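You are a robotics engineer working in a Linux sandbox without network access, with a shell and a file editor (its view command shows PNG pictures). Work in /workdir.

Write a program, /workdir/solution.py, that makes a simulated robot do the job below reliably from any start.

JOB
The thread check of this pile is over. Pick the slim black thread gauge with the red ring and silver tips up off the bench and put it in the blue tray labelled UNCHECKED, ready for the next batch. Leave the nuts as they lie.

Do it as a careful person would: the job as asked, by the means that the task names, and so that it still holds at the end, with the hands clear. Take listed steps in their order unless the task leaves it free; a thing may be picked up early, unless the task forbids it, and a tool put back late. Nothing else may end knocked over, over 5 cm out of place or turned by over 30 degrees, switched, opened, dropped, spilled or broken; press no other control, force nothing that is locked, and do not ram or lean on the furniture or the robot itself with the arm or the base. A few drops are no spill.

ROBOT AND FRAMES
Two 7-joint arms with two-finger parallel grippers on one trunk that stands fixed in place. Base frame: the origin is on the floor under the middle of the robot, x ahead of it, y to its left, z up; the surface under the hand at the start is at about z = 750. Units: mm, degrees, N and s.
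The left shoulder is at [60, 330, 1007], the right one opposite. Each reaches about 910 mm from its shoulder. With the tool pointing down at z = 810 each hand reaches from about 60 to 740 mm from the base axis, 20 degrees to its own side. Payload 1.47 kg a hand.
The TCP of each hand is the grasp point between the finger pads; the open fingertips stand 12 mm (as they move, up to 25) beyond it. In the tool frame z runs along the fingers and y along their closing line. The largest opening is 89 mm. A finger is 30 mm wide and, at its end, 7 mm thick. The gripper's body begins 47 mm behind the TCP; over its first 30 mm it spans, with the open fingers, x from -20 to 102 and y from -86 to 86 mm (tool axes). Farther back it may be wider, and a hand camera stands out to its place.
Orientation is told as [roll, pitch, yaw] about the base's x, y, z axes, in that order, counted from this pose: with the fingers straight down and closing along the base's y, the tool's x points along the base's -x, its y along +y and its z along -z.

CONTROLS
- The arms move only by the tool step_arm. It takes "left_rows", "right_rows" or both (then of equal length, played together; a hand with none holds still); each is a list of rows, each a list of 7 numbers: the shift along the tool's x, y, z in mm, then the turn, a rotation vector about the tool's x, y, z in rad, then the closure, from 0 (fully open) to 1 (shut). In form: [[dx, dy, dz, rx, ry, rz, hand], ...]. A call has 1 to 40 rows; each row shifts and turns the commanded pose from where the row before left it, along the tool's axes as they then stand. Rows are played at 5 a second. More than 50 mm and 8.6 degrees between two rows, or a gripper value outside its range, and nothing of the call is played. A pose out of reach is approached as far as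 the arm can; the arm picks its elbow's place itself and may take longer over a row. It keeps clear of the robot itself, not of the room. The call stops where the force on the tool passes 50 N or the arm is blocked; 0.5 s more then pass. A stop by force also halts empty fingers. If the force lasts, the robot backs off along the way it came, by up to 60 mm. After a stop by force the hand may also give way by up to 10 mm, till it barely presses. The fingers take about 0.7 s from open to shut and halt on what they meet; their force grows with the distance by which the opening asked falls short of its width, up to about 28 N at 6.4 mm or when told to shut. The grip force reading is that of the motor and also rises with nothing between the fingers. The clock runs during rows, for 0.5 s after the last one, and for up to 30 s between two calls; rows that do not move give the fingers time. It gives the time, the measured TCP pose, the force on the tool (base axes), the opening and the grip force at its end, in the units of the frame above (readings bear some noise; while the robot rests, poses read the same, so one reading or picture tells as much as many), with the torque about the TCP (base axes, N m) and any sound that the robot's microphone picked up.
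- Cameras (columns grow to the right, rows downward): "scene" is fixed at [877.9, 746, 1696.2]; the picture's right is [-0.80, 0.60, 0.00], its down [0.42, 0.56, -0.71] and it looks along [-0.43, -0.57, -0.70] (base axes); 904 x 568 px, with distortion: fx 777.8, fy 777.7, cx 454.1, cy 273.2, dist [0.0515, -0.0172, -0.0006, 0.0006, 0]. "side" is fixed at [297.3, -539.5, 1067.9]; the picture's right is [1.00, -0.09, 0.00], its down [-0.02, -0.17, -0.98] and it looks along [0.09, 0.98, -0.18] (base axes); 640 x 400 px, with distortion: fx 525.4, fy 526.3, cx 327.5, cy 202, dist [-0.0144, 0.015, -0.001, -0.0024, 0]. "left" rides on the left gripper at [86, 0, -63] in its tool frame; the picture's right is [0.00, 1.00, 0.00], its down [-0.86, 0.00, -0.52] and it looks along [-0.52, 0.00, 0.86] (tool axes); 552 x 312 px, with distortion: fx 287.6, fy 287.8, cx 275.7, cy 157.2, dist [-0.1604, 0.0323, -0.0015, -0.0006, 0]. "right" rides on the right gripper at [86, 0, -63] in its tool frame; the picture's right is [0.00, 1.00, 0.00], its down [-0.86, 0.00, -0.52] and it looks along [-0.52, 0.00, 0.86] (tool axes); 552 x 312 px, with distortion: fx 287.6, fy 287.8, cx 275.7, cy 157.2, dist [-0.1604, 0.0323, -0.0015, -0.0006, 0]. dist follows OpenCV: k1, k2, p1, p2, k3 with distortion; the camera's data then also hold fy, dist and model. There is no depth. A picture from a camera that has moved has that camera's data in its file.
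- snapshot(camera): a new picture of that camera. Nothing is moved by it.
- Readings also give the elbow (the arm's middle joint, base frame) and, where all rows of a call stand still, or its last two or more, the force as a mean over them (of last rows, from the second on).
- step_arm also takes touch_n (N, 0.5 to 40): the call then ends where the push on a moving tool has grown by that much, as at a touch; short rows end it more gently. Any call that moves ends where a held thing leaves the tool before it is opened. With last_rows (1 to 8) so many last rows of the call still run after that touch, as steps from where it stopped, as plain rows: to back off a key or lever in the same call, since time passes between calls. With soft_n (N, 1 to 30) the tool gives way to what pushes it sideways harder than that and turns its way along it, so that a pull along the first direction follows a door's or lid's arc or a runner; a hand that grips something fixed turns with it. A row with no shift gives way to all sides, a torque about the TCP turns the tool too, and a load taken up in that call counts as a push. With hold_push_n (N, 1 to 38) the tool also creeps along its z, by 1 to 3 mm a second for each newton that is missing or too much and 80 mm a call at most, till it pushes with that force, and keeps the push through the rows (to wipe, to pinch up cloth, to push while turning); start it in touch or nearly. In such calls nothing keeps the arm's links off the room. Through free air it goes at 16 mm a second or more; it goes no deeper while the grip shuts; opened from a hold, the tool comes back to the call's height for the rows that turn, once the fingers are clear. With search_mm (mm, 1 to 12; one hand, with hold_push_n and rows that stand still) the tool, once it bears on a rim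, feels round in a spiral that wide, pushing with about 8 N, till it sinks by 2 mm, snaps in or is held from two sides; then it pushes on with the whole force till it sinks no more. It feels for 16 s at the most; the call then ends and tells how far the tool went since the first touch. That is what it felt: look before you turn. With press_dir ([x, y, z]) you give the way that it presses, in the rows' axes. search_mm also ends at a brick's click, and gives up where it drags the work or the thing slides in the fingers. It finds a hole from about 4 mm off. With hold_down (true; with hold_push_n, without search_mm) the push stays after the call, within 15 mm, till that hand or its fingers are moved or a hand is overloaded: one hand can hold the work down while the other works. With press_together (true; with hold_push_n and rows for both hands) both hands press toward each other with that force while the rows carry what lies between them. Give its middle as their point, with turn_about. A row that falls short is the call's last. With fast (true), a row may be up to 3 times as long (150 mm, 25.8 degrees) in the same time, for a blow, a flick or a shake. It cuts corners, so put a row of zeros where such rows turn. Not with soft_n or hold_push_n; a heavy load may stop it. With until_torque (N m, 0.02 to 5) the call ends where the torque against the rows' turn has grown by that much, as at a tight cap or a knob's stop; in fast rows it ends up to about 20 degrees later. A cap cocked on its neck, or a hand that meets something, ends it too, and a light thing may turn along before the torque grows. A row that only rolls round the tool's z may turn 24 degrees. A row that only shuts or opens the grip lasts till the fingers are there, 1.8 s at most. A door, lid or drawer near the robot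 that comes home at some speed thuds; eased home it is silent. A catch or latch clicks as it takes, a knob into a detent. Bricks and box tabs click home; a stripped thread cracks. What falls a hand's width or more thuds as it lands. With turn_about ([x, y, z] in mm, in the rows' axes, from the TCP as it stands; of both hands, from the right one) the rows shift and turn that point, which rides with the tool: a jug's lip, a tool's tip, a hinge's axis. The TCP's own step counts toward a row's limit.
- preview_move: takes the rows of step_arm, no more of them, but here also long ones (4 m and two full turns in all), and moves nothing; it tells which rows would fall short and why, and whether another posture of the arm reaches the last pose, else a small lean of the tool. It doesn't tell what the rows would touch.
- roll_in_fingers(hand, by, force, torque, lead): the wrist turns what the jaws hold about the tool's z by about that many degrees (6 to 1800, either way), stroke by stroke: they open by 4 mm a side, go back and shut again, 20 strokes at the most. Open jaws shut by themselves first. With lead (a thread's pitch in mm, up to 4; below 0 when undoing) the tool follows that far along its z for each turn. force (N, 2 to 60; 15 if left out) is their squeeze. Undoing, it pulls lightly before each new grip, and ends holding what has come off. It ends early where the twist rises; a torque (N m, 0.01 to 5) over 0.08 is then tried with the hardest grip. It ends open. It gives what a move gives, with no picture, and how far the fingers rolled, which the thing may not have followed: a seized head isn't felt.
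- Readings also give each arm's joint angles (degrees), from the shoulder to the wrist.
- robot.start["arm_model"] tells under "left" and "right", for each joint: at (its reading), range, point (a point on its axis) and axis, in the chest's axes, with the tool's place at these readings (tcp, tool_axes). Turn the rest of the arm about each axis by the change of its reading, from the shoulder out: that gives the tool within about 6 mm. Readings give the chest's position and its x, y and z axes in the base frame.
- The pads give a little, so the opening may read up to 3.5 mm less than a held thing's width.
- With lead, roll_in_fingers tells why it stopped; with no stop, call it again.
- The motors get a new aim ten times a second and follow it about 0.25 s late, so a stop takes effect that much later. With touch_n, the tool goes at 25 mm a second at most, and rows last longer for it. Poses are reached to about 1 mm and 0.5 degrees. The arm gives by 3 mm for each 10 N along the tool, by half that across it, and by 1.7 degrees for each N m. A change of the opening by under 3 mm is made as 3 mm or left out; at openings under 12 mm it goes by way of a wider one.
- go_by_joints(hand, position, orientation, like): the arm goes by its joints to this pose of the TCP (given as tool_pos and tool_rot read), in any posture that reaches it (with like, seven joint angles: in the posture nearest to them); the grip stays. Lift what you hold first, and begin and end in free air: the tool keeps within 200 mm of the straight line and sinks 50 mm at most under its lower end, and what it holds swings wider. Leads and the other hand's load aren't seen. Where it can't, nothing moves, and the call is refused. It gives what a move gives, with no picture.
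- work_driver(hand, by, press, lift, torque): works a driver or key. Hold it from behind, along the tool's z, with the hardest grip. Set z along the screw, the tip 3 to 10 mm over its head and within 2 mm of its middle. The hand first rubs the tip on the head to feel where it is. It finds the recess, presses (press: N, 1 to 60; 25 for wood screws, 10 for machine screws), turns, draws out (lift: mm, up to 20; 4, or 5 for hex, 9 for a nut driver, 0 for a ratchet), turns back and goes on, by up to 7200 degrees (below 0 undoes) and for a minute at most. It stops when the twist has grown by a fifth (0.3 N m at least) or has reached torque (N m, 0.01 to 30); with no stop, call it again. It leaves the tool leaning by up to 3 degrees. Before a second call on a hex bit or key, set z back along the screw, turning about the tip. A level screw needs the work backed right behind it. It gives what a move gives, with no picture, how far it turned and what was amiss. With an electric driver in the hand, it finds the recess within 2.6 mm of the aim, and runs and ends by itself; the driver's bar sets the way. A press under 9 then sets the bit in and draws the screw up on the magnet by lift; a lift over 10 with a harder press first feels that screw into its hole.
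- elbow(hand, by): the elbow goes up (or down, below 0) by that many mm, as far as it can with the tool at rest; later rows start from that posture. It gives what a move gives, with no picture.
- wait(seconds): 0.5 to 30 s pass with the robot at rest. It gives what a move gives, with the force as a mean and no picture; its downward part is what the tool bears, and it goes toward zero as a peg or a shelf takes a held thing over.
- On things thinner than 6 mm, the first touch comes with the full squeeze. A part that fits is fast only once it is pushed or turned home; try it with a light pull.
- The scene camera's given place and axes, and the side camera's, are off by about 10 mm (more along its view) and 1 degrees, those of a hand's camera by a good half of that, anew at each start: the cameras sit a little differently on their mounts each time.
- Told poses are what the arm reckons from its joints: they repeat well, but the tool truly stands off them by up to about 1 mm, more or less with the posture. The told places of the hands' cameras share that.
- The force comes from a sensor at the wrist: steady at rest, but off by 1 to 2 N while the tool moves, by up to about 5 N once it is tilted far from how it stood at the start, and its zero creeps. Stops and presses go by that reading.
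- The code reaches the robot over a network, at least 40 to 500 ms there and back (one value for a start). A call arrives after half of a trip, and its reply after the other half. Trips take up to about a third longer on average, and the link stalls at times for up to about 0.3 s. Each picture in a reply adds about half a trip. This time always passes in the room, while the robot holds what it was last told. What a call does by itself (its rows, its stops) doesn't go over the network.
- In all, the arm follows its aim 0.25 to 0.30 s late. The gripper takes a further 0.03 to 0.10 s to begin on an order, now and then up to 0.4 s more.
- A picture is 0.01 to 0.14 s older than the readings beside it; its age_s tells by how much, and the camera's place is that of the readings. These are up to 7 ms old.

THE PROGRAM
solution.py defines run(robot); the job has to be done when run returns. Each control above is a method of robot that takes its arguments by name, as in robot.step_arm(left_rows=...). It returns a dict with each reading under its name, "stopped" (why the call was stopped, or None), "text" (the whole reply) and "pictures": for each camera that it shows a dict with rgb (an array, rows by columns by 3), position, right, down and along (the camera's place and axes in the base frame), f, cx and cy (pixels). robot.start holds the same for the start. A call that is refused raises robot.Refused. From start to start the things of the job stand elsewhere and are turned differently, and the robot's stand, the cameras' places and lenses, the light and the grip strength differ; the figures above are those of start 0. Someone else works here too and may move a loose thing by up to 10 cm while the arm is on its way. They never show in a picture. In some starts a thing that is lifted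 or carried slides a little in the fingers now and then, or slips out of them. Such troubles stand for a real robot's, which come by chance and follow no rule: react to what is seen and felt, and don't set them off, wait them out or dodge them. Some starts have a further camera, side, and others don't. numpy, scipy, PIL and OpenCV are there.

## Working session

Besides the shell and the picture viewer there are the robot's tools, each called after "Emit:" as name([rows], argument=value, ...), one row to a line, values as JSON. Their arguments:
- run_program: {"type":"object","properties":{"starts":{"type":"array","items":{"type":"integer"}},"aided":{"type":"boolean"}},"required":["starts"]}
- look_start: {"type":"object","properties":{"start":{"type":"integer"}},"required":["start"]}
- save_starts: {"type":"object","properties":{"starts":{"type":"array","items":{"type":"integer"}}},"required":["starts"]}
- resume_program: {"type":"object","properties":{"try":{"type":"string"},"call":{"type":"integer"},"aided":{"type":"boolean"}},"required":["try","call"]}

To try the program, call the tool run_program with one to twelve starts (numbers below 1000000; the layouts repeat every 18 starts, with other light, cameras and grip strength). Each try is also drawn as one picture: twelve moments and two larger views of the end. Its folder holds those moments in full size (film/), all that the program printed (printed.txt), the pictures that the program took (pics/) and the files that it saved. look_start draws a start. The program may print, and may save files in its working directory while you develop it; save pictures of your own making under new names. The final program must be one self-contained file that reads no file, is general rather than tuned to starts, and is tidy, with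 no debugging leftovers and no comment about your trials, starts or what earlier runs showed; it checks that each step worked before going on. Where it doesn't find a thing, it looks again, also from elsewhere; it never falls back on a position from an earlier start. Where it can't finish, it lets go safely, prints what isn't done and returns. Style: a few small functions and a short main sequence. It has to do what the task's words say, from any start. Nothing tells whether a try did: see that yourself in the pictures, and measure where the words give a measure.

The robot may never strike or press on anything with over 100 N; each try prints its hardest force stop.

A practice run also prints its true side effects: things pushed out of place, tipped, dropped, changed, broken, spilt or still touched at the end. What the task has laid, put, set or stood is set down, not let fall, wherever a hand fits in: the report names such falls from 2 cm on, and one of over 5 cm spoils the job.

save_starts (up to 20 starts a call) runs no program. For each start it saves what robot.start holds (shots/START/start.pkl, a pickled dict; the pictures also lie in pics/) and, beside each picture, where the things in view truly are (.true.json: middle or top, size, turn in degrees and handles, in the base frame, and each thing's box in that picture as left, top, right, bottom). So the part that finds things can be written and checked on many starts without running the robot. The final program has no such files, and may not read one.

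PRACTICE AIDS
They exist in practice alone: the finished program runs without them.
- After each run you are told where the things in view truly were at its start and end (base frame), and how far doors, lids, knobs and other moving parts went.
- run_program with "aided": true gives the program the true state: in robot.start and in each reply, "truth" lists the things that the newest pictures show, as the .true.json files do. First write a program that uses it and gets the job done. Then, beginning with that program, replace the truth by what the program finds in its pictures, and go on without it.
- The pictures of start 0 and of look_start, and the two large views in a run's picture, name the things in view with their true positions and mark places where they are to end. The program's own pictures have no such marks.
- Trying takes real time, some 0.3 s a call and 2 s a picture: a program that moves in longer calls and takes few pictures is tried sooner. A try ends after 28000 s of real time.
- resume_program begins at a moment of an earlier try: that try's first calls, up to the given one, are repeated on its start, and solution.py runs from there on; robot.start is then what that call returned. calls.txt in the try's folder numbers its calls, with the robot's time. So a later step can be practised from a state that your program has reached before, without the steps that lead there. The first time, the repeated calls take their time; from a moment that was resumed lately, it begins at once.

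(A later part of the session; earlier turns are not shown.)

Emit:
run_program(starts=[0], aided=true)

```text
start 0: the program ran to its end; ended at 62 s after 57 calls; force stops 0; side effects: none; picture: runs/002_start0/film.png
truly, at the start (base frame, mm): thread gauge middle [576.0, 173.0, 754.0], turned 168.0 degrees; unchecked nuts tray middle [377.0, 136.0, 772.0], turned -7.0 degrees; yellow rubber band middle [572.0, -43.0, 751.0]; black cord middle [599.0, -129.0, 751.0]; clear bag of steel balls middle [681.0, -134.0, 762.0]; coupling nut middle [462.0, 284.0, 754.0], turned 38.0 degrees; coupling nut middle [521.0, 357.0, 763.0], turned -34.0 degrees; coupling nut middle [504.0, 357.0, 754.0], turned 29.0 degrees; coupling nut middle [501.0, 336.0, 754.0], turned 174.0 degrees; coupling nut middle [516.0, 378.0, 754.0], turned 5.0 degrees; coupling nut middle [512.0, 405.0, 755.0], turned -25.0 degrees; coupling nut middle [517.0, 355.0, 755.0], turned 34.0 degrees; coupling nut middle [516.0, 335.0, 754.0], turned 33.0 degrees; coupling nut middle [540.0, 384.0, 764.0], turned 137.0 degrees; coupling nut middle [478.0, 265.0, 754.0], turned 75.0 degrees; coupling nut middle [524.0, 394.0, 754.0], turned -163.0 degrees
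truly, at the end (base frame, mm): thread gauge middle [576.0, 173.0, 754.0], turned 168.0 degrees; unchecked nuts tray middle [377.0, 136.0, 772.0], turned -7.0 degrees; coupling nut middle [498.0, 258.0, 755.0], turned 110.0 degrees; coupling nut middle [496.0, 276.0, 754.0], turned 82.0 degrees; coupling nut middle [581.0, 307.0, 755.0], turned 128.0 degrees; coupling nut middle [478.0, 265.0, 754.0], turned 75.0 degrees; coupling nut middle [612.0, 311.0, 755.0], turned 33.0 degrees; coupling nut middle [541.0, 312.0, 754.0], turned 30.0 degrees; coupling nut middle [595.0, 319.0, 755.0], turned -156.0 degrees; coupling nut middle [577.0, 321.0, 755.0], turned 99.0 degrees; coupling nut middle [559.0, 322.0, 755.0], turned 10.0 degrees; coupling nut middle [462.0, 284.0, 754.0], turned 38.0 degrees; coupling nut middle [547.0, 329.0, 754.0], turned -171.0 degrees; coupling nut middle [530.0, 326.0, 755.0], turned 145.0 degrees; coupling nut middle [621.0, 327.0, 755.0], turned -4.0 degrees; coupling nut middle [557.0, 341.0, 763.0], turned 34.0 degrees
[539.7,  60.4, 789.3]), array([   0. ,    0. , -102.1])) [0.1, -0.1, 0.1] 22.0 0.1 [-6.6, 36.4, 40.1, 107.6, -31.3, 47.5, 127.9] None []
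go [540, 60, 790] -> 48.2 (array([540.7,  59.5, 790.5]), array([   0. ,    0. , -102.1])) [0.1, 0.0, 0.0] 10.7 0.1 [-6.4, 36.5, 40.1, 107.3, -31.2, 47.7, 127.8] None []
go [540, 60, 790] -> 49.2 (array([539.9,  60.1, 790.2]), array([   0. ,    0. , -102.1])) [-0.1, 0.1, 0.2] 10.7 0.3 [-6.6, 36.4, 40.2, 107.6, -31.2, 47.6, 127.8] None []
go [540, 60, 750] -> 51.8 (array([539.6,  60.1, 775.2]), array([   0. ,    0. , -102.1])) [0.1, -0.1, 0.5] 10.7 0.0 [-5.5, 37.8, 38.7, 107.7, -32.3, 45.9, 128.4] stopped in row 10 (left hand): the force on the tool changed by as much as was asked; the commanded pose now lies on the row's line, as far along as the tool got []
  rest [539.6, 60.1, 775.2] [0.0, -0.1, 0.4] 10.7
go [540, 60, 790] -> 53.8 (array([539.8,  59.9, 789.5]), array([   0. ,    0. , -102.1])) [0.0, 0.1, 0.2] 10.7 0.0 [-6.1, 36.3, 39.6, 107.5, -30.8, 47.4, 127.6] None []
go [540, 60, 860] -> 55.4 (array([539.8,  60.1, 860.3]), array([   0. ,    0. , -102.1])) [-0.1, 0.0, 0.2] 30.7 0.0 [-8.6, 28.9, 43.4, 105.6, -23.9, 55.1, 123.2] None []
go [576, 173, 900] -> 56.8 (array([575.7, 172.8, 900.5]), array([ 0.000e+00, -1.000e-01, -1.022e+02])) [-0.1, -0.1, 0.1] 30.7 0.0 [-22.6, 22.6, 44.6, 106.2, -18.4, 58.6, 107.4] None []
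[('thread gauge', [576.0, 173.0, 754.0], 168.0), ('unchecked nuts tray', [377.0, 136.0, 772.0], -7.0)]
go [576, 173, 860] -> 58.0 (array([575.8, 173.6, 859.8]), array([-1.000e-01,  0.000e+00, -1.021e+02])) [-0.1, 0.2, 0.1] 30.7 0.1 [-22.1, 26.7, 43.7, 108.6, -22.6, 53.7, 110.2] None []
[('thread gauge', [576.0, 173.0, 754.0], 168.0), ('unchecked nuts tray', [377.0, 136.0, 772.0], -7.0)]
go [576, 173, 830] -> 59.1 (array([576.6, 172.5, 829.9]), array([   0. ,    0. , -102.1])) [0.3, -0.2, 0.2] 30.7 0.0 [-20.2, 29.6, 41.3, 109.6, -25.1, 50.2, 111.7] None []
[('thread gauge', [576.0, 173.0, 754.0], 168.0), ('unchecked nuts tray', [377.0, 136.0, 772.0], -7.0)]
go [576, 173, 800] -> 60.3 (array([576. , 173.5, 799.6]), array([-1.000e-01,  0.000e+00, -1.021e+02])) [-0.2, 0.3, 0.5] 30.7 0.1 [-18.4, 32.5, 38.7, 110.5, -27.5, 46.6, 113.2] None []
[('thread gauge', [576.0, 173.0, 754.0], 168.0), ('unchecked nuts tray', [377.0, 136.0, 772.0], -7.0)]
go [576, 173, 900] -> 61.9 (array([575.3, 172.3, 900.7]), array([   0.2,    0. , -102.1])) [0.0, 0.2, 0.2] 30.7 0.1 [-23.3, 22.7, 45.5, 106.5, -18.9, 58.4, 108.0] None []
```

```bash
cd /workdir; ls runs/002_start0 runs/002_start0/pics; cut -c1-900 runs/002_start0/printed.txt | grep -v "^go \[540, 60, 790" | head -75 | cut -c1-700; head -12 runs/002_start0/calls.txt | cut -c1-200
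```

```text
runs/002_start0:
calls.txt
film
film.png
pics
printed.txt
solution.py

runs/002_start0/pics:
000_left.json
000_left.png
000_right.json
000_right.png
000_scene.json
000_scene.png
000_side.json
000_side.png
009_left.json
009_left.png
016_scene.json
016_scene.png
017_side.json
017_side.png
018_left.json
018_left.png
037_scene.json
037_scene.png
038_side.json
038_side.png
039_left.json
039_left.png
056_left.json
056_left.png
058_left.json
058_left.png
060_left.json
060_left.png
062_left.json
062_left.png
063_scene.json
063_scene.png
064_side.json
064_side.png
dict_keys(['stopped', 'text', 'time', 'left_tool_pos', 'left_tool_rot', 'left_force', 'left_wrist_torque', 'left_finger_gap', 'left_grip_force', 'left_joint angles', 'left_elbow', 'right_tool_pos', 'right_tool_rot', 'right_force', 'right_wrist_torque', 'right_finger_gap', 'right_grip_force', 'right_joint angles', 'right_elbow', 'chest position', 'chest axes', 'truth', 'pictures', 'arm_model'])
[('thread gauge', [576.0, 173.0, 754.0], 168.0), ('unchecked nuts tray', [377.0, 136.0, 772.0], -7.0)]
go [420, -420, 1050] -> 3.6 (array([ 420.8, -418.8, 1050.5]), array([ 0. ,  0.1, -0.1])) [0.2, 0.0, 0.0] 88.7 0.0 [38.7, -29.9, -41.4, 123.2, -19.5, 80.8, -175.3] None []
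time: 3.6
left_tool_pos: [385.4, 369.6, 1061.7]
left_tool_rot: [0.0, 0.0, 0.0]
left_force: [0.1, 0.1, 0.1]
left_wrist_torque: [-0.03, 0.01, -0.01]
left_finger_gap: 88.7
left_grip_force: 0.0
left_joint angles: [-51.9, -37.0, 32.6, 128.1, 19.0, 84.6, 153.3]
left_elbow: [-5.0, 202.0, 1268.0]
right_tool_pos: [420.8, -418.8, 1050.5]
right_tool_rot: [0.0, 0.1, -0.1]
right_force: [0.2, 0.0, 0.0]
right_wrist_torque: [0.0, 0.04, 0.0]
right_finger_gap: 88.7
right_grip_force: 0.0
right_joint angles: [38.7, -29.9, -41.4, 123.2, -19.5, 80.8, -175.3]
right_elbow: [-6.0, -426.8, 1281.0]
right joints allow a turn about the tool's z of: [360.0, -50.0]
chest position: [-0.1, -0.1, 1007.1]
chest axes: [[1.0, 0.0, 0.0], [0.0, 1.0, 0.0], [0.0, 0.0, 1.0]]
dict_keys(['stopped', 'text', 'time', 'left_tool_pos', 'left_tool_rot', 'left_force', 'left_wrist_torque', 'left_finger_gap', 'left_grip_force', 'left_joint angles', 'left_elbow', 'right_tool_pos', 'right_tool_rot', 'right_force', 'right_wrist_torque', 'right_finger_gap', 'right_grip_force', 'right_joint angles', 'right_elbow', "right joints allow a turn about the tool's z of", 'chest position', 'chest axes', 'truth', 'pictures'])
[700, 0, 777] {'stopped': None, 'text': 'every row is in reach', 'every row is in reach': '', 'truth': [{'name': 'thread gauge', 'centre': [576.0, 173.0, 754.0], 'size': [10.0, 9.0, 89.0], 'yaw': 168.0, 'tilt': 90, 'foot_top_z': [750.0, 759.0]}, {'name': 'unchecked nuts tray', 'centre': [377.0, 136.0, 772.0], 'size': [186.0, 126.0, 45.0], 'yaw': -7.0, 'tilt': 0, 'foot_top_z': [750.0, 795.0]}, {'name': 'coupling nut', 'centre': [462.0, 284.0, 754.0], 'size': [10.0, 9.0, 20.0], 'yaw': 38.0, 'tilt': 90, 'foot_top_z': [750.0, 759.0]}, {'name': 'coupling nut', 'centre': [521.0, 357.0, 763.0], 'size': [10.0, 9.0, 20.0],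 'yaw': -34.0, 'tilt': 72, 'foot_top_z': [755.0, 771.0]}, {'name': 'coupling nu
[576, -180, 777] {'stopped': None, 'text': 'every row is in reach', 'every row is in reach': '', 'truth': [{'name': 'thread gauge', 'centre': [576.0, 173.0, 754.0], 'size': [10.0, 9.0, 89.0], 'yaw': 168.0, 'tilt': 90, 'foot_top_z': [750.0, 759.0]}, {'name': 'unchecked nuts tray', 'centre': [377.0, 136.0, 772.0], 'size': [186.0, 126.0, 45.0], 'yaw': -7.0, 'tilt': 0, 'foot_top_z': [750.0, 795.0]}, {'name': 'coupling nut', 'centre': [462.0, 284.0, 754.0], 'size': [10.0, 9.0, 20.0], 'yaw': 38.0, 'tilt': 90, 'foot_top_z': [750.0, 759.0]}, {'name': 'coupling nut', 'centre': [521.0, 357.0, 763.0], 'size': [10.0, 9.0, 20.0], 'yaw': -34.0, 'tilt': 72, 'foot_top_z': [755.0, 771.0]}, {'name': 'coupling
[560, -160, 777] {'stopped': None, 'text': 'every row is in reach', 'every row is in reach': '', 'truth': [{'name': 'thread gauge', 'centre': [576.0, 173.0, 754.0], 'size': [10.0, 9.0, 89.0], 'yaw': 168.0, 'tilt': 90, 'foot_top_z': [750.0, 759.0]}, {'name': 'unchecked nuts tray', 'centre': [377.0, 136.0, 772.0], 'size': [186.0, 126.0, 45.0], 'yaw': -7.0, 'tilt': 0, 'foot_top_z': [750.0, 795.0]}, {'name': 'coupling nut', 'centre': [462.0, 284.0, 754.0], 'size': [10.0, 9.0, 20.0], 'yaw': 38.0, 'tilt': 90, 'foot_top_z': [750.0, 759.0]}, {'name': 'coupling nut', 'centre': [521.0, 357.0, 763.0], 'size': [10.0, 9.0, 20.0], 'yaw': -34.0, 'tilt': 72, 'foot_top_z': [755.0, 771.0]}, {'name': 'coupling
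[540, -140, 777] {'stopped': None, 'text': 'every row is in reach', 'every row is in reach': '', 'truth': [{'name': 'thread gauge', 'centre': [576.0, 173.0, 754.0], 'size': [10.0, 9.0, 89.0], 'yaw': 168.0, 'tilt': 90, 'foot_top_z': [750.0, 759.0]}, {'name': 'unchecked nuts tray', 'centre': [377.0, 136.0, 772.0], 'size': [186.0, 126.0, 45.0], 'yaw': -7.0, 'tilt': 0, 'foot_top_z': [750.0, 795.0]}, {'name': 'coupling nut', 'centre': [462.0, 284.0, 754.0], 'size': [10.0, 9.0, 20.0], 'yaw': 38.0, 'tilt': 90, 'foot_top_z': [750.0, 759.0]}, {'name': 'coupling nut', 'centre': [521.0, 357.0, 763.0], 'size': [10.0, 9.0, 20.0], 'yaw': -34.0, 'tilt': 72, 'foot_top_z': [755.0, 771.0]}, {'name': 'coupling
{'stopped': None, 'text': 'left hand would fall short: row 7, 8, 9, 10, 11, 12, 13 (row 7: joint 2, 7 at its end (1 is at the shoulder); short by 20.0 mm and 6.0 degrees; another posture of the arm reaches the last pose)', 'left hand would fall short': 'row 7, 8, 9, 10, 11, 12, 13 (row 7: joint 2, 7 at its end (1 is at the shoulder); short by 20.0 mm and 6.0 degrees; another posture of the arm reaches the last pose)', 'truth': [{'name': 'thread gauge', 'centre': [576.0, 173.0, 754.0], 'size': [10.0, 9.0, 89.0], 'yaw': 168.0, 'tilt': 90, 'foot_top_z': [750.0, 759.0]}, {'name': 'unchecked nuts tray', 'centre': [377.0, 136.0, 772.0], 'size': [186.0, 126.0, 45.0], 'yaw': -7.0, 'tilt': 0, 'foot_t
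go [560, 200, 900] -> 7.4 (array([559.8, 200.1, 900.2]), array([   0. ,    0. , -102.2])) [-0.2, -0.2, 0.3] 88.7 0.0 [-33.1, 19.9, 52.2, 111.8, -18.6, 57.1, 105.6] None []
[('thread gauge', [576.0, 173.0, 754.0], 168.0), ('unchecked nuts tray', [377.0, 136.0, 772.0], -7.0)]
go [540, 60, 830] -> 9.7 (array([541. ,  60.8, 830.1]), array([   0. ,    0. , -102.1])) [0.1, 0.1, 0.1] 88.7 0.2 [-10.8, 33.6, 45.8, 106.4, -29.9, 52.8, 126.9] None []
go [540, 60, 750] -> 16.1 (array([540.6,  59.9, 762.6]), array([   0. ,    0. , -102.1])) [0.2, -0.1, 0.3] 88.7 0.9 [-7.1, 40.7, 40.5, 107.2, -36.2, 45.8, 130.8] stopped in row 16 (left hand): the force on the tool changed by as much as was asked; the commanded pose now lies on the row's line, as far along as the tool got []
  rest [540.6, 59.9, 762.6] [0.0, 0.0, 0.2] 88.7
go [540, 60, 750] -> 23.9 (array([540.6,  59.3, 770.9]), array([   0.,    0., -102.])) [0.5, 0.1, 0.5] 62.1 0.1 [-6.9, 39.4, 40.5, 107.2, -34.7, 46.3, 130.0] stopped in row 12 (left hand): the force on the tool changed by as much as was asked; the commanded pose now lies on the row's line, as far along as the tool got []
  rest [540.5, 59.3, 770.9] [0.2, 0.2, 0.4] 62.1
go [540, 60, 750] -> 30.9 (array([540.6,  59.8, 774.3]), array([   0. ,    0. , -102.1])) [-0.1, 0.2, 0.6] 40.0 0.0 [-6.7, 38.8, 40.1, 107.3, -33.8, 46.4, 129.4] stopped in row 11 (left hand): the force on the tool changed by as much as was asked; the commanded pose now lies on the row's line, as far along as the tool got []
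  rest [540.7, 59.8, 774.3] [-0.1, 0.1, 0.3] 40.0
go [540, 60, 750] -> 37.8 (array([540.3,  59.4, 775. ]), array([   0. ,    0. , -102.1])) [-0.1, 0.1, 0.3] 30.7 0.1 [-6.2, 38.5, 39.7, 107.3, -33.3, 46.4, 129.1] stopped in row 10 (left hand): the force on the tool changed by as much as was asked; the commanded pose now lies on the row's line, as far along as the tool got []
  rest [540.3, 59.3, 775.0] [0.0, 0.0, 0.4] 30.7
go [540, 60, 750] -> 44.9 (array([539.7,  60.1, 775.4]), array([   0. ,    0. , -102.1])) [0.1, -0.1, 0.4] 22.0 0.1 [-6.0, 38.0, 39.3, 107.7, -32.7, 46.1, 128.7] stopped in row 10 (left hand): the force on the tool changed by as much as was asked; the commanded pose now lies on the row's line, as far along as the tool got []
  rest [539.8, 60.2, 775.5] [0.2, -0.1, 0.2] 22.0
go [540, 60, 750] -> 51.8 (array([539.6,  60.1, 775.2]), array([   0. ,    0. , -102.1])) [0.1, -0.1, 0.5] 10.7 0.0 [-5.5, 37.8, 38.7, 107.7, -32.3, 45.9, 128.4] stopped in row 10 (left hand): the force on the tool changed by as much as was asked; the commanded pose now lies on the row's line, as far along as the tool got []
  rest [539.6, 60.1, 775.2] [0.0, -0.1, 0.4] 10.7
go [540, 60, 860] -> 55.4 (array([539.8,  60.1, 860.3]), array([   0. ,    0. , -102.1])) [-0.1, 0.0, 0.2] 30.7 0.0 [-8.6, 28.9, 43.4, 105.6, -23.9, 55.1, 123.2] None []
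go [576, 173, 900] -> 56.8 (array([575.7, 172.8, 900.5]), array([ 0.000e+00, -1.000e-01, -1.022e+02])) [-0.1, -0.1, 0.1] 30.7 0.0 [-22.6, 22.6, 44.6, 106.2, -18.4, 58.6, 107.4] None []
[('thread gauge', [576.0, 173.0, 754.0], 168.0), ('unchecked nuts tray', [377.0, 136.0, 772.0], -7.0)]
go [576, 173, 860] -> 58.0 (array([575.8, 173.6, 859.8]), array([-1.000e-01,  0.000e+00, -1.021e+02])) [-0.1, 0.2, 0.1] 30.7 0.1 [-22.1, 26.7, 43.7, 108.6, -22.6, 53.7, 110.2] None []
[('thread gauge', [576.0, 173.0, 754.0], 168.0), ('unchecked nuts tray', [377.0, 136.0, 772.0], -7.0)]
go [576, 173, 830] -> 59.1 (array([576.6, 172.5, 829.9]), array([   0. ,    0. , -102.1])) [0.3, -0.2, 0.2] 30.7 0.0 [-20.2, 29.6, 41.3, 109.6, -25.1, 50.2, 111.7] None []
[('thread gauge', [576.0, 173.0, 754.0], 168.0), ('unchecked nuts tray', [377.0, 136.0, 772.0], -7.0)]
go [576, 173, 800] -> 60.3 (array([576. , 173.5, 799.6]), array([-1.000e-01,  0.000e+00, -1.021e+02])) [-0.2, 0.3, 0.5] 30.7 0.1 [-18.4, 32.5, 38.7, 110.5, -27.5, 46.6, 113.2] None []
[('thread gauge', [576.0, 173.0, 754.0], 168.0), ('unchecked nuts tray', [377.0, 136.0, 772.0], -7.0)]
go [576, 173, 900] -> 61.9 (array([575.3, 172.3, 900.7]), array([   0.2,    0. , -102.1])) [0.0, 0.2, 0.2] 30.7 0.1 [-23.3, 22.7, 45.5, 106.5, -18.9, 58.4, 108.0] None []
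1 3.6 s step_arm
2 3.7 s preview_move
3 3.8 s preview_move
4 3.8 s preview_move
5 3.9 s preview_move
6 4.0 s preview_move
7 7.4 s step_arm
8 7.4 s snapshot
9 9.7 s step_arm
10 11.4 s step_arm
11 12.5 s step_arm
12 16.1 s step_arm
```

```bash
cd /workdir/runs/002_start0/pics; python -c "
import cv2,numpy as np
L=[cv2.imread(f) for f in ['009_left.png','056_left.png','060_left.png','062_left.png']]
a=np.vstack([np.hstack(L[:2]),np.hstack(L[2:])])
s=cv2.imread('064_side.png')[80:392,330:640]; s=cv2.resize(s,None,fx=2,fy=2,interpolation=cv2.INTER_CUBIC)
cv2.imwrite('/workdir/dev/o.png',np.hstack([a,s]))"
```

```text
(no output)
```

View /workdir/dev/o.png

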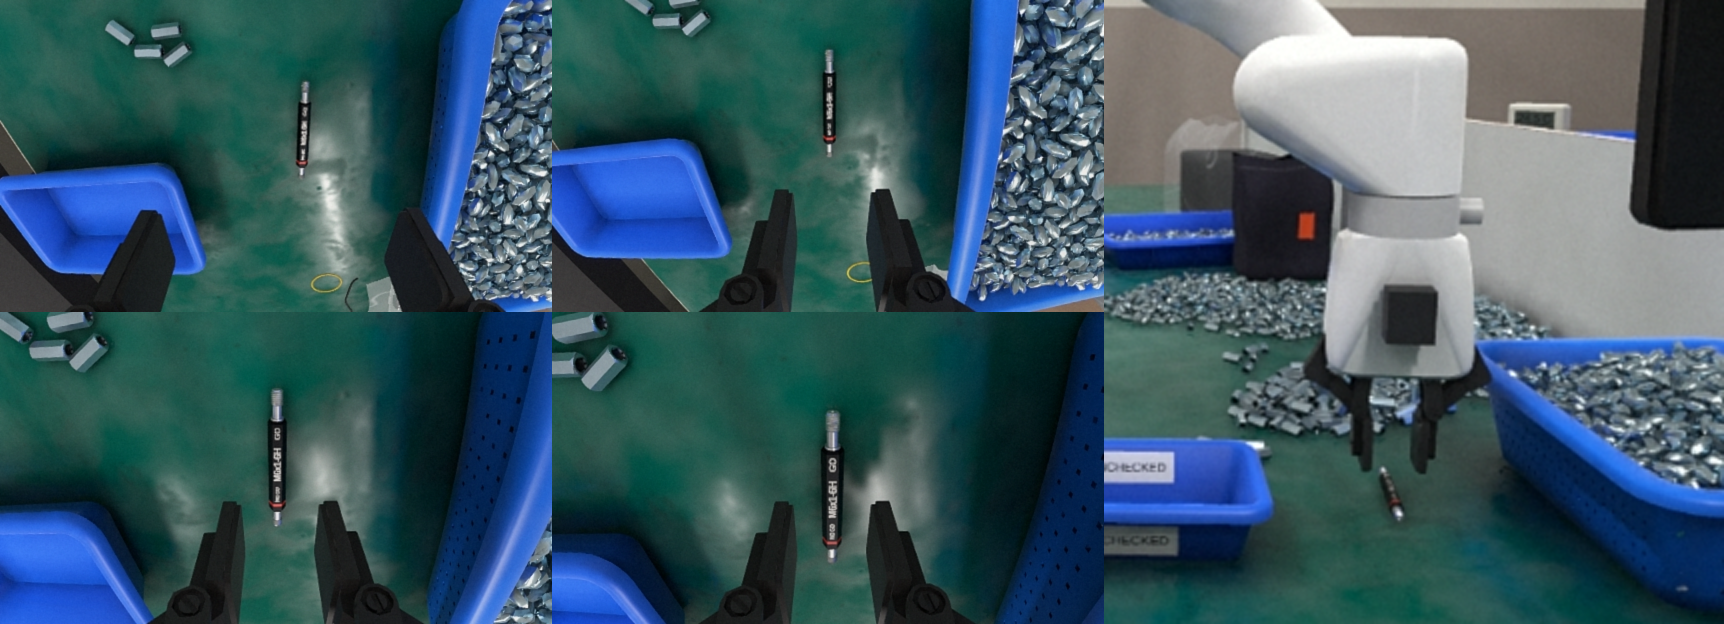

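```bash
cd /workdir; cat > solution.py <<'E'
import numpy as np
from scipy.spatial.transform import Rotation as Rot
DOWN=np.diag([-1.,1.,-1.])
def unit(a): return np.array([np.cos(np.radians(a)),np.sin(np.radians(a))])
def wrap(a,p=360): return (a+p/2)%p-p/2
class Arm:
    def __init__(s,robot,side):
        s.robot,s.side,s.r,s.grip=robot,side,robot.start,0.
        s.sign=1 if side=='left' else -1
        s.sh=np.array([60,330*s.sign])
    def pose(s):
        return np.array(s.r[s.side+'_tool_pos']),np.array(s.r[s.side+'_tool_rot'])
    def az(s,p): d=np.array(p[:2])-s.sh; return np.degrees(np.arctan2(d[1],d[0]))
    def dist(s,p): return np.linalg.norm(np.array(p[:2])-s.sh)
    def turn(s,p,yaw,period):
        p0,e0=s.pose(); j=s.r[s.side+'_joint angles'][6]
        c=wrap(yaw-e0[2],period)+period*np.arange(-2,3)
        j7=j+s.sign*(c-(s.az(p)-s.az(p0)))
        return c[np.argmin(abs(c)+20*np.maximum(abs(j7)-135,0))]
    def go(s,p1,yaw=None,period=180,step=40,grip=None,**k):
        p0,e0=s.pose(); p1=np.array(p1,float)
        turn=0 if yaw is None else s.turn(p1,yaw,period)
        e1=np.array([0,0,e0[2]+turn])
        n=int(max(np.linalg.norm(p1-p0)/step,abs(turn)/8,1))+1
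        P=np.linspace(p0,p1,n+1); R=[Rot.from_euler('xyz',e,degrees=True).as_matrix()@DOWN for e in np.linspace(e0,e1,n+1)]
        if grip is not None: s.grip=grip
        rows=[[float(v) for v in [*(R[i].T@(P[i+1]-P[i])),*Rot.from_matrix(R[i].T@R[i+1]).as_rotvec(),s.grip]] for i in range(n)]
        for i in range(0,n,40):
            s.r=s.robot.step_arm(**{s.side+'_rows':rows[i:i+40]},**k)
            if s.r['stopped']: break
        print(s.side,'go',p1.round(),'t',s.r['time'],*s.pose(),s.r[s.side+'_force'],s.r[s.side+'_finger_gap'],s.r[s.side+'_grip_force'],s.r[s.side+'_joint angles'],(s.r['stopped'] or '')[:110],tr(s.r))
        extra=[l for l in s.r['text'].split('\n') if not l.startswith(('left_','right_','time','chest','stopped'))]
        if extra: print('   EXTRA',extra)
        return s.r
    def park(s):
        p=s.pose()[0]
        if p[2]<950: s.go([p[0],p[1],950])
        q=[*(s.sh+380*unit(45*s.sign)),1080]
        s.go(q,s.pose()[1][2]+s.az(q)-s.az(p),360)
K={}
def tr(r):
    out=[]
    for x in r.get('truth',[]):
        if x['name'] in('thread gauge','unchecked nuts tray'):
            v=(x['centre'],x['yaw'],x['tilt'])
            if K.get(x['name'])!=v: out.append(('CHANGED',x['name'],v))
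            K[x['name']]=v
    return out
def G(): c,y,_=K['thread gauge']; return np.array(c),y-90
def T(): c,y,_=K['unchecked nuts tray']; return np.array(c),y
def snap(robot,c):
    r=robot.snapshot(camera=c); print('snap',c,tr(r))
def run(robot):
    print(tr(robot.start))
    L,R=Arm(robot,'left'),Arm(robot,'right')
    t,ty=T(); g,gy=G()
    arm,other=(L,R) if L.dist(t)<690 else (R,L)
    other.park()
    # look at the tray from above and from both long sides
    arm.go([*t[:2],980],ty+90); snap(robot,arm.side)
    arm.go([*t[:2],940],ty); snap(robot,arm.side)
    for k in(-1,1):
        q=t[:2]+k*60*unit(ty+90)
        if arm.dist(q)<700: arm.go([*q,900]); snap(robot,arm.side)
    last=arm
    for attempt in range(5):
        snap(robot,'scene')
        t,ty=T(); g,gy=G()
        if np.linalg.norm((g-t)[:2])<40: break
        arm=min((L,R),key=lambda a:max(a.dist(g),a.dist(t)))
        if max(arm.dist(g),arm.dist(t))>700: arm=min((L,R),key=lambda a:a.dist(g))
        if arm is not last: last.park()
        last=arm
        for z in(920,870,820):
            g,gy=G(); arm.go([*g[:2],z],gy,grip=.68); snap(robot,arm.side)
        g,gy=G()
        arm.go([*g[:2],790],gy)
        arm.go([*g[:2],768],step=2,touch_n=3)
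        p=arm.pose()[0]
        arm.go(p+[0,0,.7],grip=1); arm.go(p+[0,0,.7])
        arm.go([*p[:2],850],step=20); snap(robot,arm.side)
        held=lambda: 4<arm.r[arm.side+'_finger_gap']<13
        if not held(): arm.go([*p[:2],920],grip=.68); continue
        t,ty=T()
        if arm.dist(t)>700:
            t=np.array([(t[0]+g[0])/2-50,0,0]); ty=gy
            arm.go([*t[:2],850],step=25)
        else:
            for _ in range(2):
                t,ty=T()
                yaw=arm.pose()[1][2]+arm.turn(t,ty,180)
                arm.go([*(t[:2]-45*unit(yaw)),850],yaw,360,step=25); snap(robot,arm.side)
                if not held(): break
            t,ty=T()
        if held():
            arm.go([*t[:2],850],ty); snap(robot,arm.side)
        if held():
            arm.go([*t[:2],792],step=15,touch_n=3)
            arm.go([*t[:2],768],step=2,touch_n=2); snap(robot,arm.side)
            p=arm.pose()[0]
            arm.go(p+[0,0,.5],grip=.72); arm.go(p+[0,0,.5])
        p=arm.pose()[0]
        arm.go([*p[:2],850],step=20); arm.go([*p[:2],930],grip=.68); snap(robot,arm.side)
E
```

```text
(no output)
```

Emit:
run_program(starts=[0,1,2,3,4,5,6,7,8,15], aided=true)

```text
start 0: the program ran to its end; ended at 44 s after 37 calls; force stops 0; side effects: none; picture: runs/003_start0/film.png
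truly, at the start (base frame, mm): thread gauge middle [576.0, 173.0, 754.0], turned 168.0 degrees; unchecked nuts tray middle [377.0, 136.0, 772.0], turned -7.0 degrees; yellow rubber band middle [572.0, -43.0, 751.0]; black cord middle [599.0, -129.0, 751.0]; clear bag of steel balls middle [681.0, -134.0, 762.0]; coupling nut middle [462.0, 284.0, 754.0], turned 38.0 degrees; coupling nut middle [521.0, 357.0, 763.0], turned -34.0 degrees; coupling nut middle [504.0, 357.0, 754.0], turned 29.0 degrees; coupling nut middle [501.0, 336.0, 754.0], turned 174.0 degrees; coupling nut middle [516.0, 378.0, 754.0], turned 5.0 degrees; coupling nut middle [512.0, 405.0, 755.0], turned -25.0 degrees; coupling nut middle [517.0, 355.0, 755.0], turned 34.0 degrees; coupling nut middle [516.0, 335.0, 754.0], turned 33.0 degrees; coupling nut middle [540.0, 384.0, 764.0], turned 137.0 degrees; coupling nut middle [478.0, 265.0, 754.0], turned 75.0 degrees; coupling nut middle [524.0, 394.0, 754.0], turned -163.0 degrees
truly, at the end (base frame, mm): thread gauge middle [377.0, 136.0, 758.0], turned 83.0 degrees; unchecked nuts tray middle [377.0, 136.0, 772.0], turned -7.0 degrees; coupling nut middle [478.0, 265.0, 754.0], turned 75.0 degrees; coupling nut middle [462.0, 284.0, 754.0], turned 38.0 degrees; coupling nut middle [498.0, 258.0, 755.0], turned 110.0 degrees; coupling nut middle [496.0, 276.0, 754.0], turned 82.0 degrees; coupling nut middle [501.0, 336.0, 754.0], turned 174.0 degrees; coupling nut middle [541.0, 312.0, 754.0], turned 30.0 degrees; coupling nut middle [516.0, 335.0, 754.0], turned 33.0 degrees; coupling nut middle [530.0, 326.0, 755.0], turned 145.0 degrees; coupling nut middle [504.0, 357.0, 754.0], turned 29.0 degrees; coupling nut middle [547.0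, 329.0, 754.0], turned -171.0 degrees; coupling nut middle [521.0, 357.0, 763.0], turned -34.0 degrees; coupling nut middle [517.0, 355.0, 755.0], turned 34.0 degrees; coupling nut middle [559.0, 322.0, 755.0], turned 10.0 degrees; coupling nut middle [581.0, 307.0, 755.0], turned 128.0 degrees
4 28.2 [-12.9, -0.3, 41.9, 138.5, -0.1, 41.6, 22.4]  [('CHANGED', 'thread gauge', ([422.0, 130.0, 829.0], 83.0, 90))]
   EXTRA ["left joints allow a turn about the tool's z of: [190.0, -150.0]"]
snap left []
left go [422. 131. 850.] t 32.2 [421.3 130.2 849.4] [ 3.000e-01 -1.000e-01  1.729e+02] [0.3, 0.1, -0.3] 10.4 27.9 [-13.0, -0.4, 41.8, 138.6, 0.8, 41.7, 21.1]  [('CHANGED', 'thread gauge', ([422.0, 130.0, 829.0], 83.0, 91))]
   EXTRA ["left joints allow a turn about the tool's z of: [190.0, -150.0]"]
snap left []
left go [377. 136. 850.] t 33.4 [377.4 137.  850.6] [-2.00e-01  1.00e-01  1.73e+02] [-0.1, 0.0, -0.4] 10.4 27.9 [-12.9, -11.0, 44.7, 146.6, 11.3, 41.8, 15.8]  [('CHANGED', 'thread gauge', ([378.0, 137.0, 830.0], 83.0, 90))]
   EXTRA ["left joints allow a turn about the tool's z of: [190.0, -190.0]"]
snap left []
left go [377. 136. 792.] t 36.5 [376.4 135.5 792.3] [  0.3  -0.2 173. ] [0.0, 0.2, -0.2] 10.4 27.8 [-15.2, 2.0, 46.3, 149.0, -2.2, 29.7, 26.0]  [('CHANGED', 'thread gauge', ([377.0, 135.0, 771.0], 83.0, 91))]
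   EXTRA ["left joints allow a turn about the tool's z of: [240.0, -150.0]"]
left go [377. 136. 768.] t 38.9 [376.9 135.8 778.9] [-2.00e-01  1.00e-01  1.73e+02] [-0.2, -0.3, 0.7] 10.4 27.6 [-14.4, 5.4, 44.7, 149.3, -8.7, 27.2, 31.0] stopped in row 9 (left hand): the force on the tool changed by as much as was asked; the commanded pose now li [('CHANGED', 'thread gauge', ([377.0, 136.0, 758.0], 83.0, 90))]
   EXTRA ["left joints allow a turn about the tool's z of: [240.0, -140.0]"]
snap left []
left go [377. 136. 779.] t 40.3 [377.  136.1 778.9] [  0.3  -0.2 173. ] [0.1, 0.1, 0.0] 24.9 0.2 [-14.7, 5.4, 44.9, 149.2, -7.7, 27.2, 29.9]  []
   EXTRA ["left joints allow a turn about the tool's z of: [240.0, -150.0]"]
left go [377. 136. 779.] t 41.3 [377.1 136.  779.6] [-2.00e-01  1.00e-01  1.73e+02] [-0.1, -0.1, 0.1] 24.9 0.1 [-14.4, 5.1, 44.8, 149.3, -8.3, 27.3, 30.6]  []
   EXTRA ["left joints allow a turn about the tool's z of: [240.0, -140.0]"]
left go [377. 136. 850.] t 42.7 [376.3 135.5 849.8] [-1.00e-01  2.00e-01  1.73e+02] [0.2, 0.2, 0.1] 24.9 0.0 [-12.3, -10.9, 44.4, 146.7, 11.2, 41.5, 16.2]  []
   EXTRA ["left joints allow a turn about the tool's z of: [190.0, -190.0]"]
left go [377. 136. 930.] t 43.9 [377.  136.3 930.4] [ 1.00e-01 -1.00e-01  1.73e+02] [0.3, 0.1, 0.0] 28.7 0.1 [-9.5, -21.0, 38.5, 139.6, 15.4, 58.1, 11.7]  []
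   EXTRA ["left joints allow a turn about the tool's z of: [200.0, -200.0]"]
snap left []
snap scene []

start 1: the program ran to its end; ended at 51 s after 37 calls; force stops 0; side effects: none; picture: runs/003_start1/film.png
truly, at the start (base frame, mm): thread gauge middle [576.0, 123.0, 754.0], turned 168.0 degrees; unchecked nuts tray middle [392.0, -70.0, 772.0], turned -111.0 degrees; yellow rubber band middle [572.0, -93.0, 751.0]; black cord middle [599.0, -179.0, 751.0]; clear bag of steel balls middle [681.0, -184.0, 762.0]; coupling nut middle [462.0, 234.0, 754.0], turned 38.0 degrees; coupling nut middle [478.0, 215.0, 754.0], turned 75.0 degrees; coupling nut middle [498.0, 208.0, 755.0], turned 110.0 degrees; coupling nut middle [496.0, 226.0, 754.0], turned 82.0 degrees; coupling nut middle [501.0, 286.0, 754.0], turned 174.0 degrees; coupling nut middle [516.0, 285.0, 754.0], turned 33.0 degrees; coupling nut middle [530.0, 276.0, 755.0], turned 145.0 degrees; coupling nut middle [541.0, 262.0, 754.0], turned 30.0 degrees; coupling nut middle [521.0, 307.0, 763.0], turned -34.0 degrees; mobile phone middle [645.0, -350.0, 754.0], turned -80.0 degrees; coupling nut middle [504.0, 307.0, 754.0], turned 29.0 degrees
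truly, at the end (base frame, mm): thread gauge middle [397.0, -70.0, 758.0], turned 159.0 degrees; unchecked nuts tray middle [396.0, -72.0, 772.0], turned -111.0 degrees; yellow rubber band middle [572.0, -93.0, 751.0]; black cord middle [599.0, -179.0, 751.0]; coupling nut middle [498.0, 208.0, 755.0], turned 110.0 degrees; coupling nut middle [478.0, 215.0, 754.0], turned 75.0 degrees; clear bag of steel balls middle [681.0, -184.0, 762.0]; coupling nut middle [462.0, 234.0, 754.0], turned 38.0 degrees; coupling nut middle [496.0, 226.0, 754.0], turned 82.0 degrees; coupling nut middle [541.0, 262.0, 754.0], turned 30.0 degrees; coupling nut middle [501.0, 286.0, 754.0], turned 174.0 degrees; coupling nut middle [530.0, 276.0, 755.0], turned 145.0 degrees; coupling nut middle [516.0, 285.0, 754.0], turned 33.0 degrees; coupling nut middle [581.0, 257.0, 755.0], turned 128.0 degrees; mobile phone middle [645.0, -350.0, 754.0], turned -80.0 degrees; coupling nut middle [559.0, 272.0, 755.0], turned 10.0 degrees
truly, parts that move: small carton front flap turns from 0 (shut) to 170 (open) degrees: -0 at the start, -0 to -0 on the way, -0 at the end
p left [('CHANGED', 'thread gauge', ([376.0, -111.0, 830.0], 159.0, 90))]
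left go [ 376. -112.  850.] t 35.5 [ 376.2 -112.3  850.7] [ 0.   0.1 68.8] [-0.4, 0.1, -0.3] 10.4 21.6 [77.0, 23.5, -25.0, 108.6, 12.7, 50.5, -65.5]  [('CHANGED', 'thread gauge', ([377.0, -111.0, 830.0], 159.0, 90))]
   EXTRA ["left joints allow a turn about the tool's z of: [120.0, -270.0]"]
snap left []
left go [392. -70. 850.] t 37.4 [391.3 -69.8 849.8] [-0.1  0.2 68.7] [-0.1, -0.2, -0.1] 10.4 22.0 [74.7, 19.3, -26.0, 114.9, 11.4, 48.1, -69.0]  [('CHANGED', 'thread gauge', ([392.0, -69.0, 829.0], 159.0, 90))]
   EXTRA ["left joints allow a turn about the tool's z of: [110.0, -270.0]"]
snap left []
left go [392. -70. 792.] t 41.1 [393.1 -69.3 791.7] [ 0.1  0.1 69.2] [-0.1, 0.0, -0.2] 10.4 22.2 [74.0, 26.2, -24.9, 116.2, 16.6, 40.9, -72.2]  [('CHANGED', 'thread gauge', ([393.0, -68.0, 771.0], 159.0, 90))]
   EXTRA ["left joints allow a turn about the tool's z of: [150.0, -270.0]"]
left go [392. -70. 768.] t 43.7 [392.7 -70.1 778.6] [ 0.1  0.1 69.2] [-0.1, 0.0, 0.4] 10.4 21.8 [73.2, 27.8, -23.9, 116.3, 17.5, 39.3, -72.7] stopped in row 9 (left hand): the force on the tool changed by as much as was asked; the commanded pose now li [('CHANGED', 'thread gauge', ([393.0, -69.0, 758.0], 159.0, 90))]
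   EXTRA ["left joints allow a turn about the tool's z of: [150.0, -280.0]"]
snap left []
left go [393. -70. 779.] t 45.6 [392.9 -69.9 778.7] [-0.2 -0.4 69.2] [-0.1, 0.0, 0.1] 24.8 0.0 [73.6, 27.9, -24.2, 116.3, 16.9, 39.3, -72.0]  [('CHANGED', 'thread gauge', ([397.0, -70.0, 758.0], 159.0, 90)), ('CHANGED', 'unchecked nuts tray', ([396.0, -71.0, 772.0], -111.0, 0))]
   EXTRA ["left joints allow a turn about the tool's z of: [150.0, -280.0]"]
left go [393. -70. 779.] t 46.9 [391.8 -70.3 779.6] [ 0.1  0.  69.2] [-0.3, 0.0, -0.1] 24.8 0.0 [73.3, 27.7, -23.9, 116.3, 17.3, 39.5, -72.5]  [('CHANGED', 'unchecked nuts tray', ([396.0, -72.0, 772.0], -111.0, 0))]
   EXTRA ["left joints allow a turn about the tool's z of: [150.0, -280.0]"]
left go [392. -70. 850.] t 48.6 [391.8 -70.3 849.6] [ 0.   0.1 69.2] [0.0, -0.1, 0.1] 24.8 0.0 [74.7, 19.5, -26.0, 114.6, 11.4, 48.3, -68.4]  []
   EXTRA ["left joints allow a turn about the tool's z of: [110.0, -270.0]"]
left go [392. -70. 930.] t 50.1 [391.6 -70.  929.9] [ 0.   0.  69.2] [-0.1, -0.1, -0.1] 28.0 0.1 [74.7, 12.6, -26.3, 109.1, 6.5, 59.7, -65.1]  []
   EXTRA ["left joints allow a turn about the tool's z of: [110.0, -270.0]"]
snap left []
snap scene []

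start 2: the program ran to its end; ended at 39 s after 37 calls; force stops 0; side effects: none; picture: runs/003_start2/film.png
truly, at the start (base frame, mm): thread gauge middle [626.0, 123.0, 754.0], turned 168.0 degrees; unchecked nuts tray middle [454.0, 73.0, 772.0], turned 115.0 degrees; yellow rubber band middle [622.0, -93.0, 751.0]; coupling nut middle [512.0, 234.0, 754.0], turned 38.0 degrees; black cord middle [649.0, -179.0, 751.0]; coupling nut middle [528.0, 215.0, 754.0], turned 75.0 degrees; coupling nut middle [546.0, 226.0, 754.0], turned 82.0 degrees; coupling nut middle [548.0, 208.0, 755.0], turned 110.0 degrees; coupling nut middle [551.0, 286.0, 754.0], turned 174.0 degrees; coupling nut middle [572.0, 307.0, 763.0], turned -35.0 degrees; coupling nut middle [554.0, 307.0, 754.0], turned 29.0 degrees; coupling nut middle [566.0, 285.0, 754.0], turned 33.0 degrees; coupling nut middle [567.0, 305.0, 755.0], turned 34.0 degrees; coupling nut middle [580.0, 276.0, 755.0], turned 145.0 degrees; coupling nut middle [566.0, 328.0, 754.0], turned 5.0 degrees; coupling nut middle [591.0, 262.0, 754.0], turned 30.0 degrees
truly, at the end (base frame, mm): thread gauge middle [458.0, 76.0, 758.0], turned -156.0 degrees; unchecked nuts tray middle [459.0, 75.0, 772.0], turned 114.0 degrees; coupling nut middle [528.0, 215.0, 754.0], turned 75.0 degrees; coupling nut middle [548.0, 208.0, 755.0], turned 110.0 degrees; coupling nut middle [512.0, 234.0, 754.0], turned 38.0 degrees; coupling nut middle [546.0, 226.0, 754.0], turned 82.0 degrees; coupling nut middle [591.0, 262.0, 754.0], turned 30.0 degrees; coupling nut middle [551.0, 286.0, 754.0], turned 174.0 degrees; yellow rubber band middle [622.0, -93.0, 751.0]; coupling nut middle [580.0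, 276.0, 755.0], turned 145.0 degrees; coupling nut middle [566.0, 285.0, 754.0], turned 33.0 degrees; coupling nut middle [597.0, 279.0, 754.0], turned -171.0 degrees; coupling nut middle [609.0, 271.0, 755.0], turned 10.0 degrees; coupling nut middle [631.0, 256.0, 755.0], turned 128.0 degrees; coupling nut middle [554.0, 307.0, 754.0], turned 29.0 degrees; coupling nut middle [572.0, 307.0, 763.0], turned -35.0 degrees
0.0]"]
snap left []
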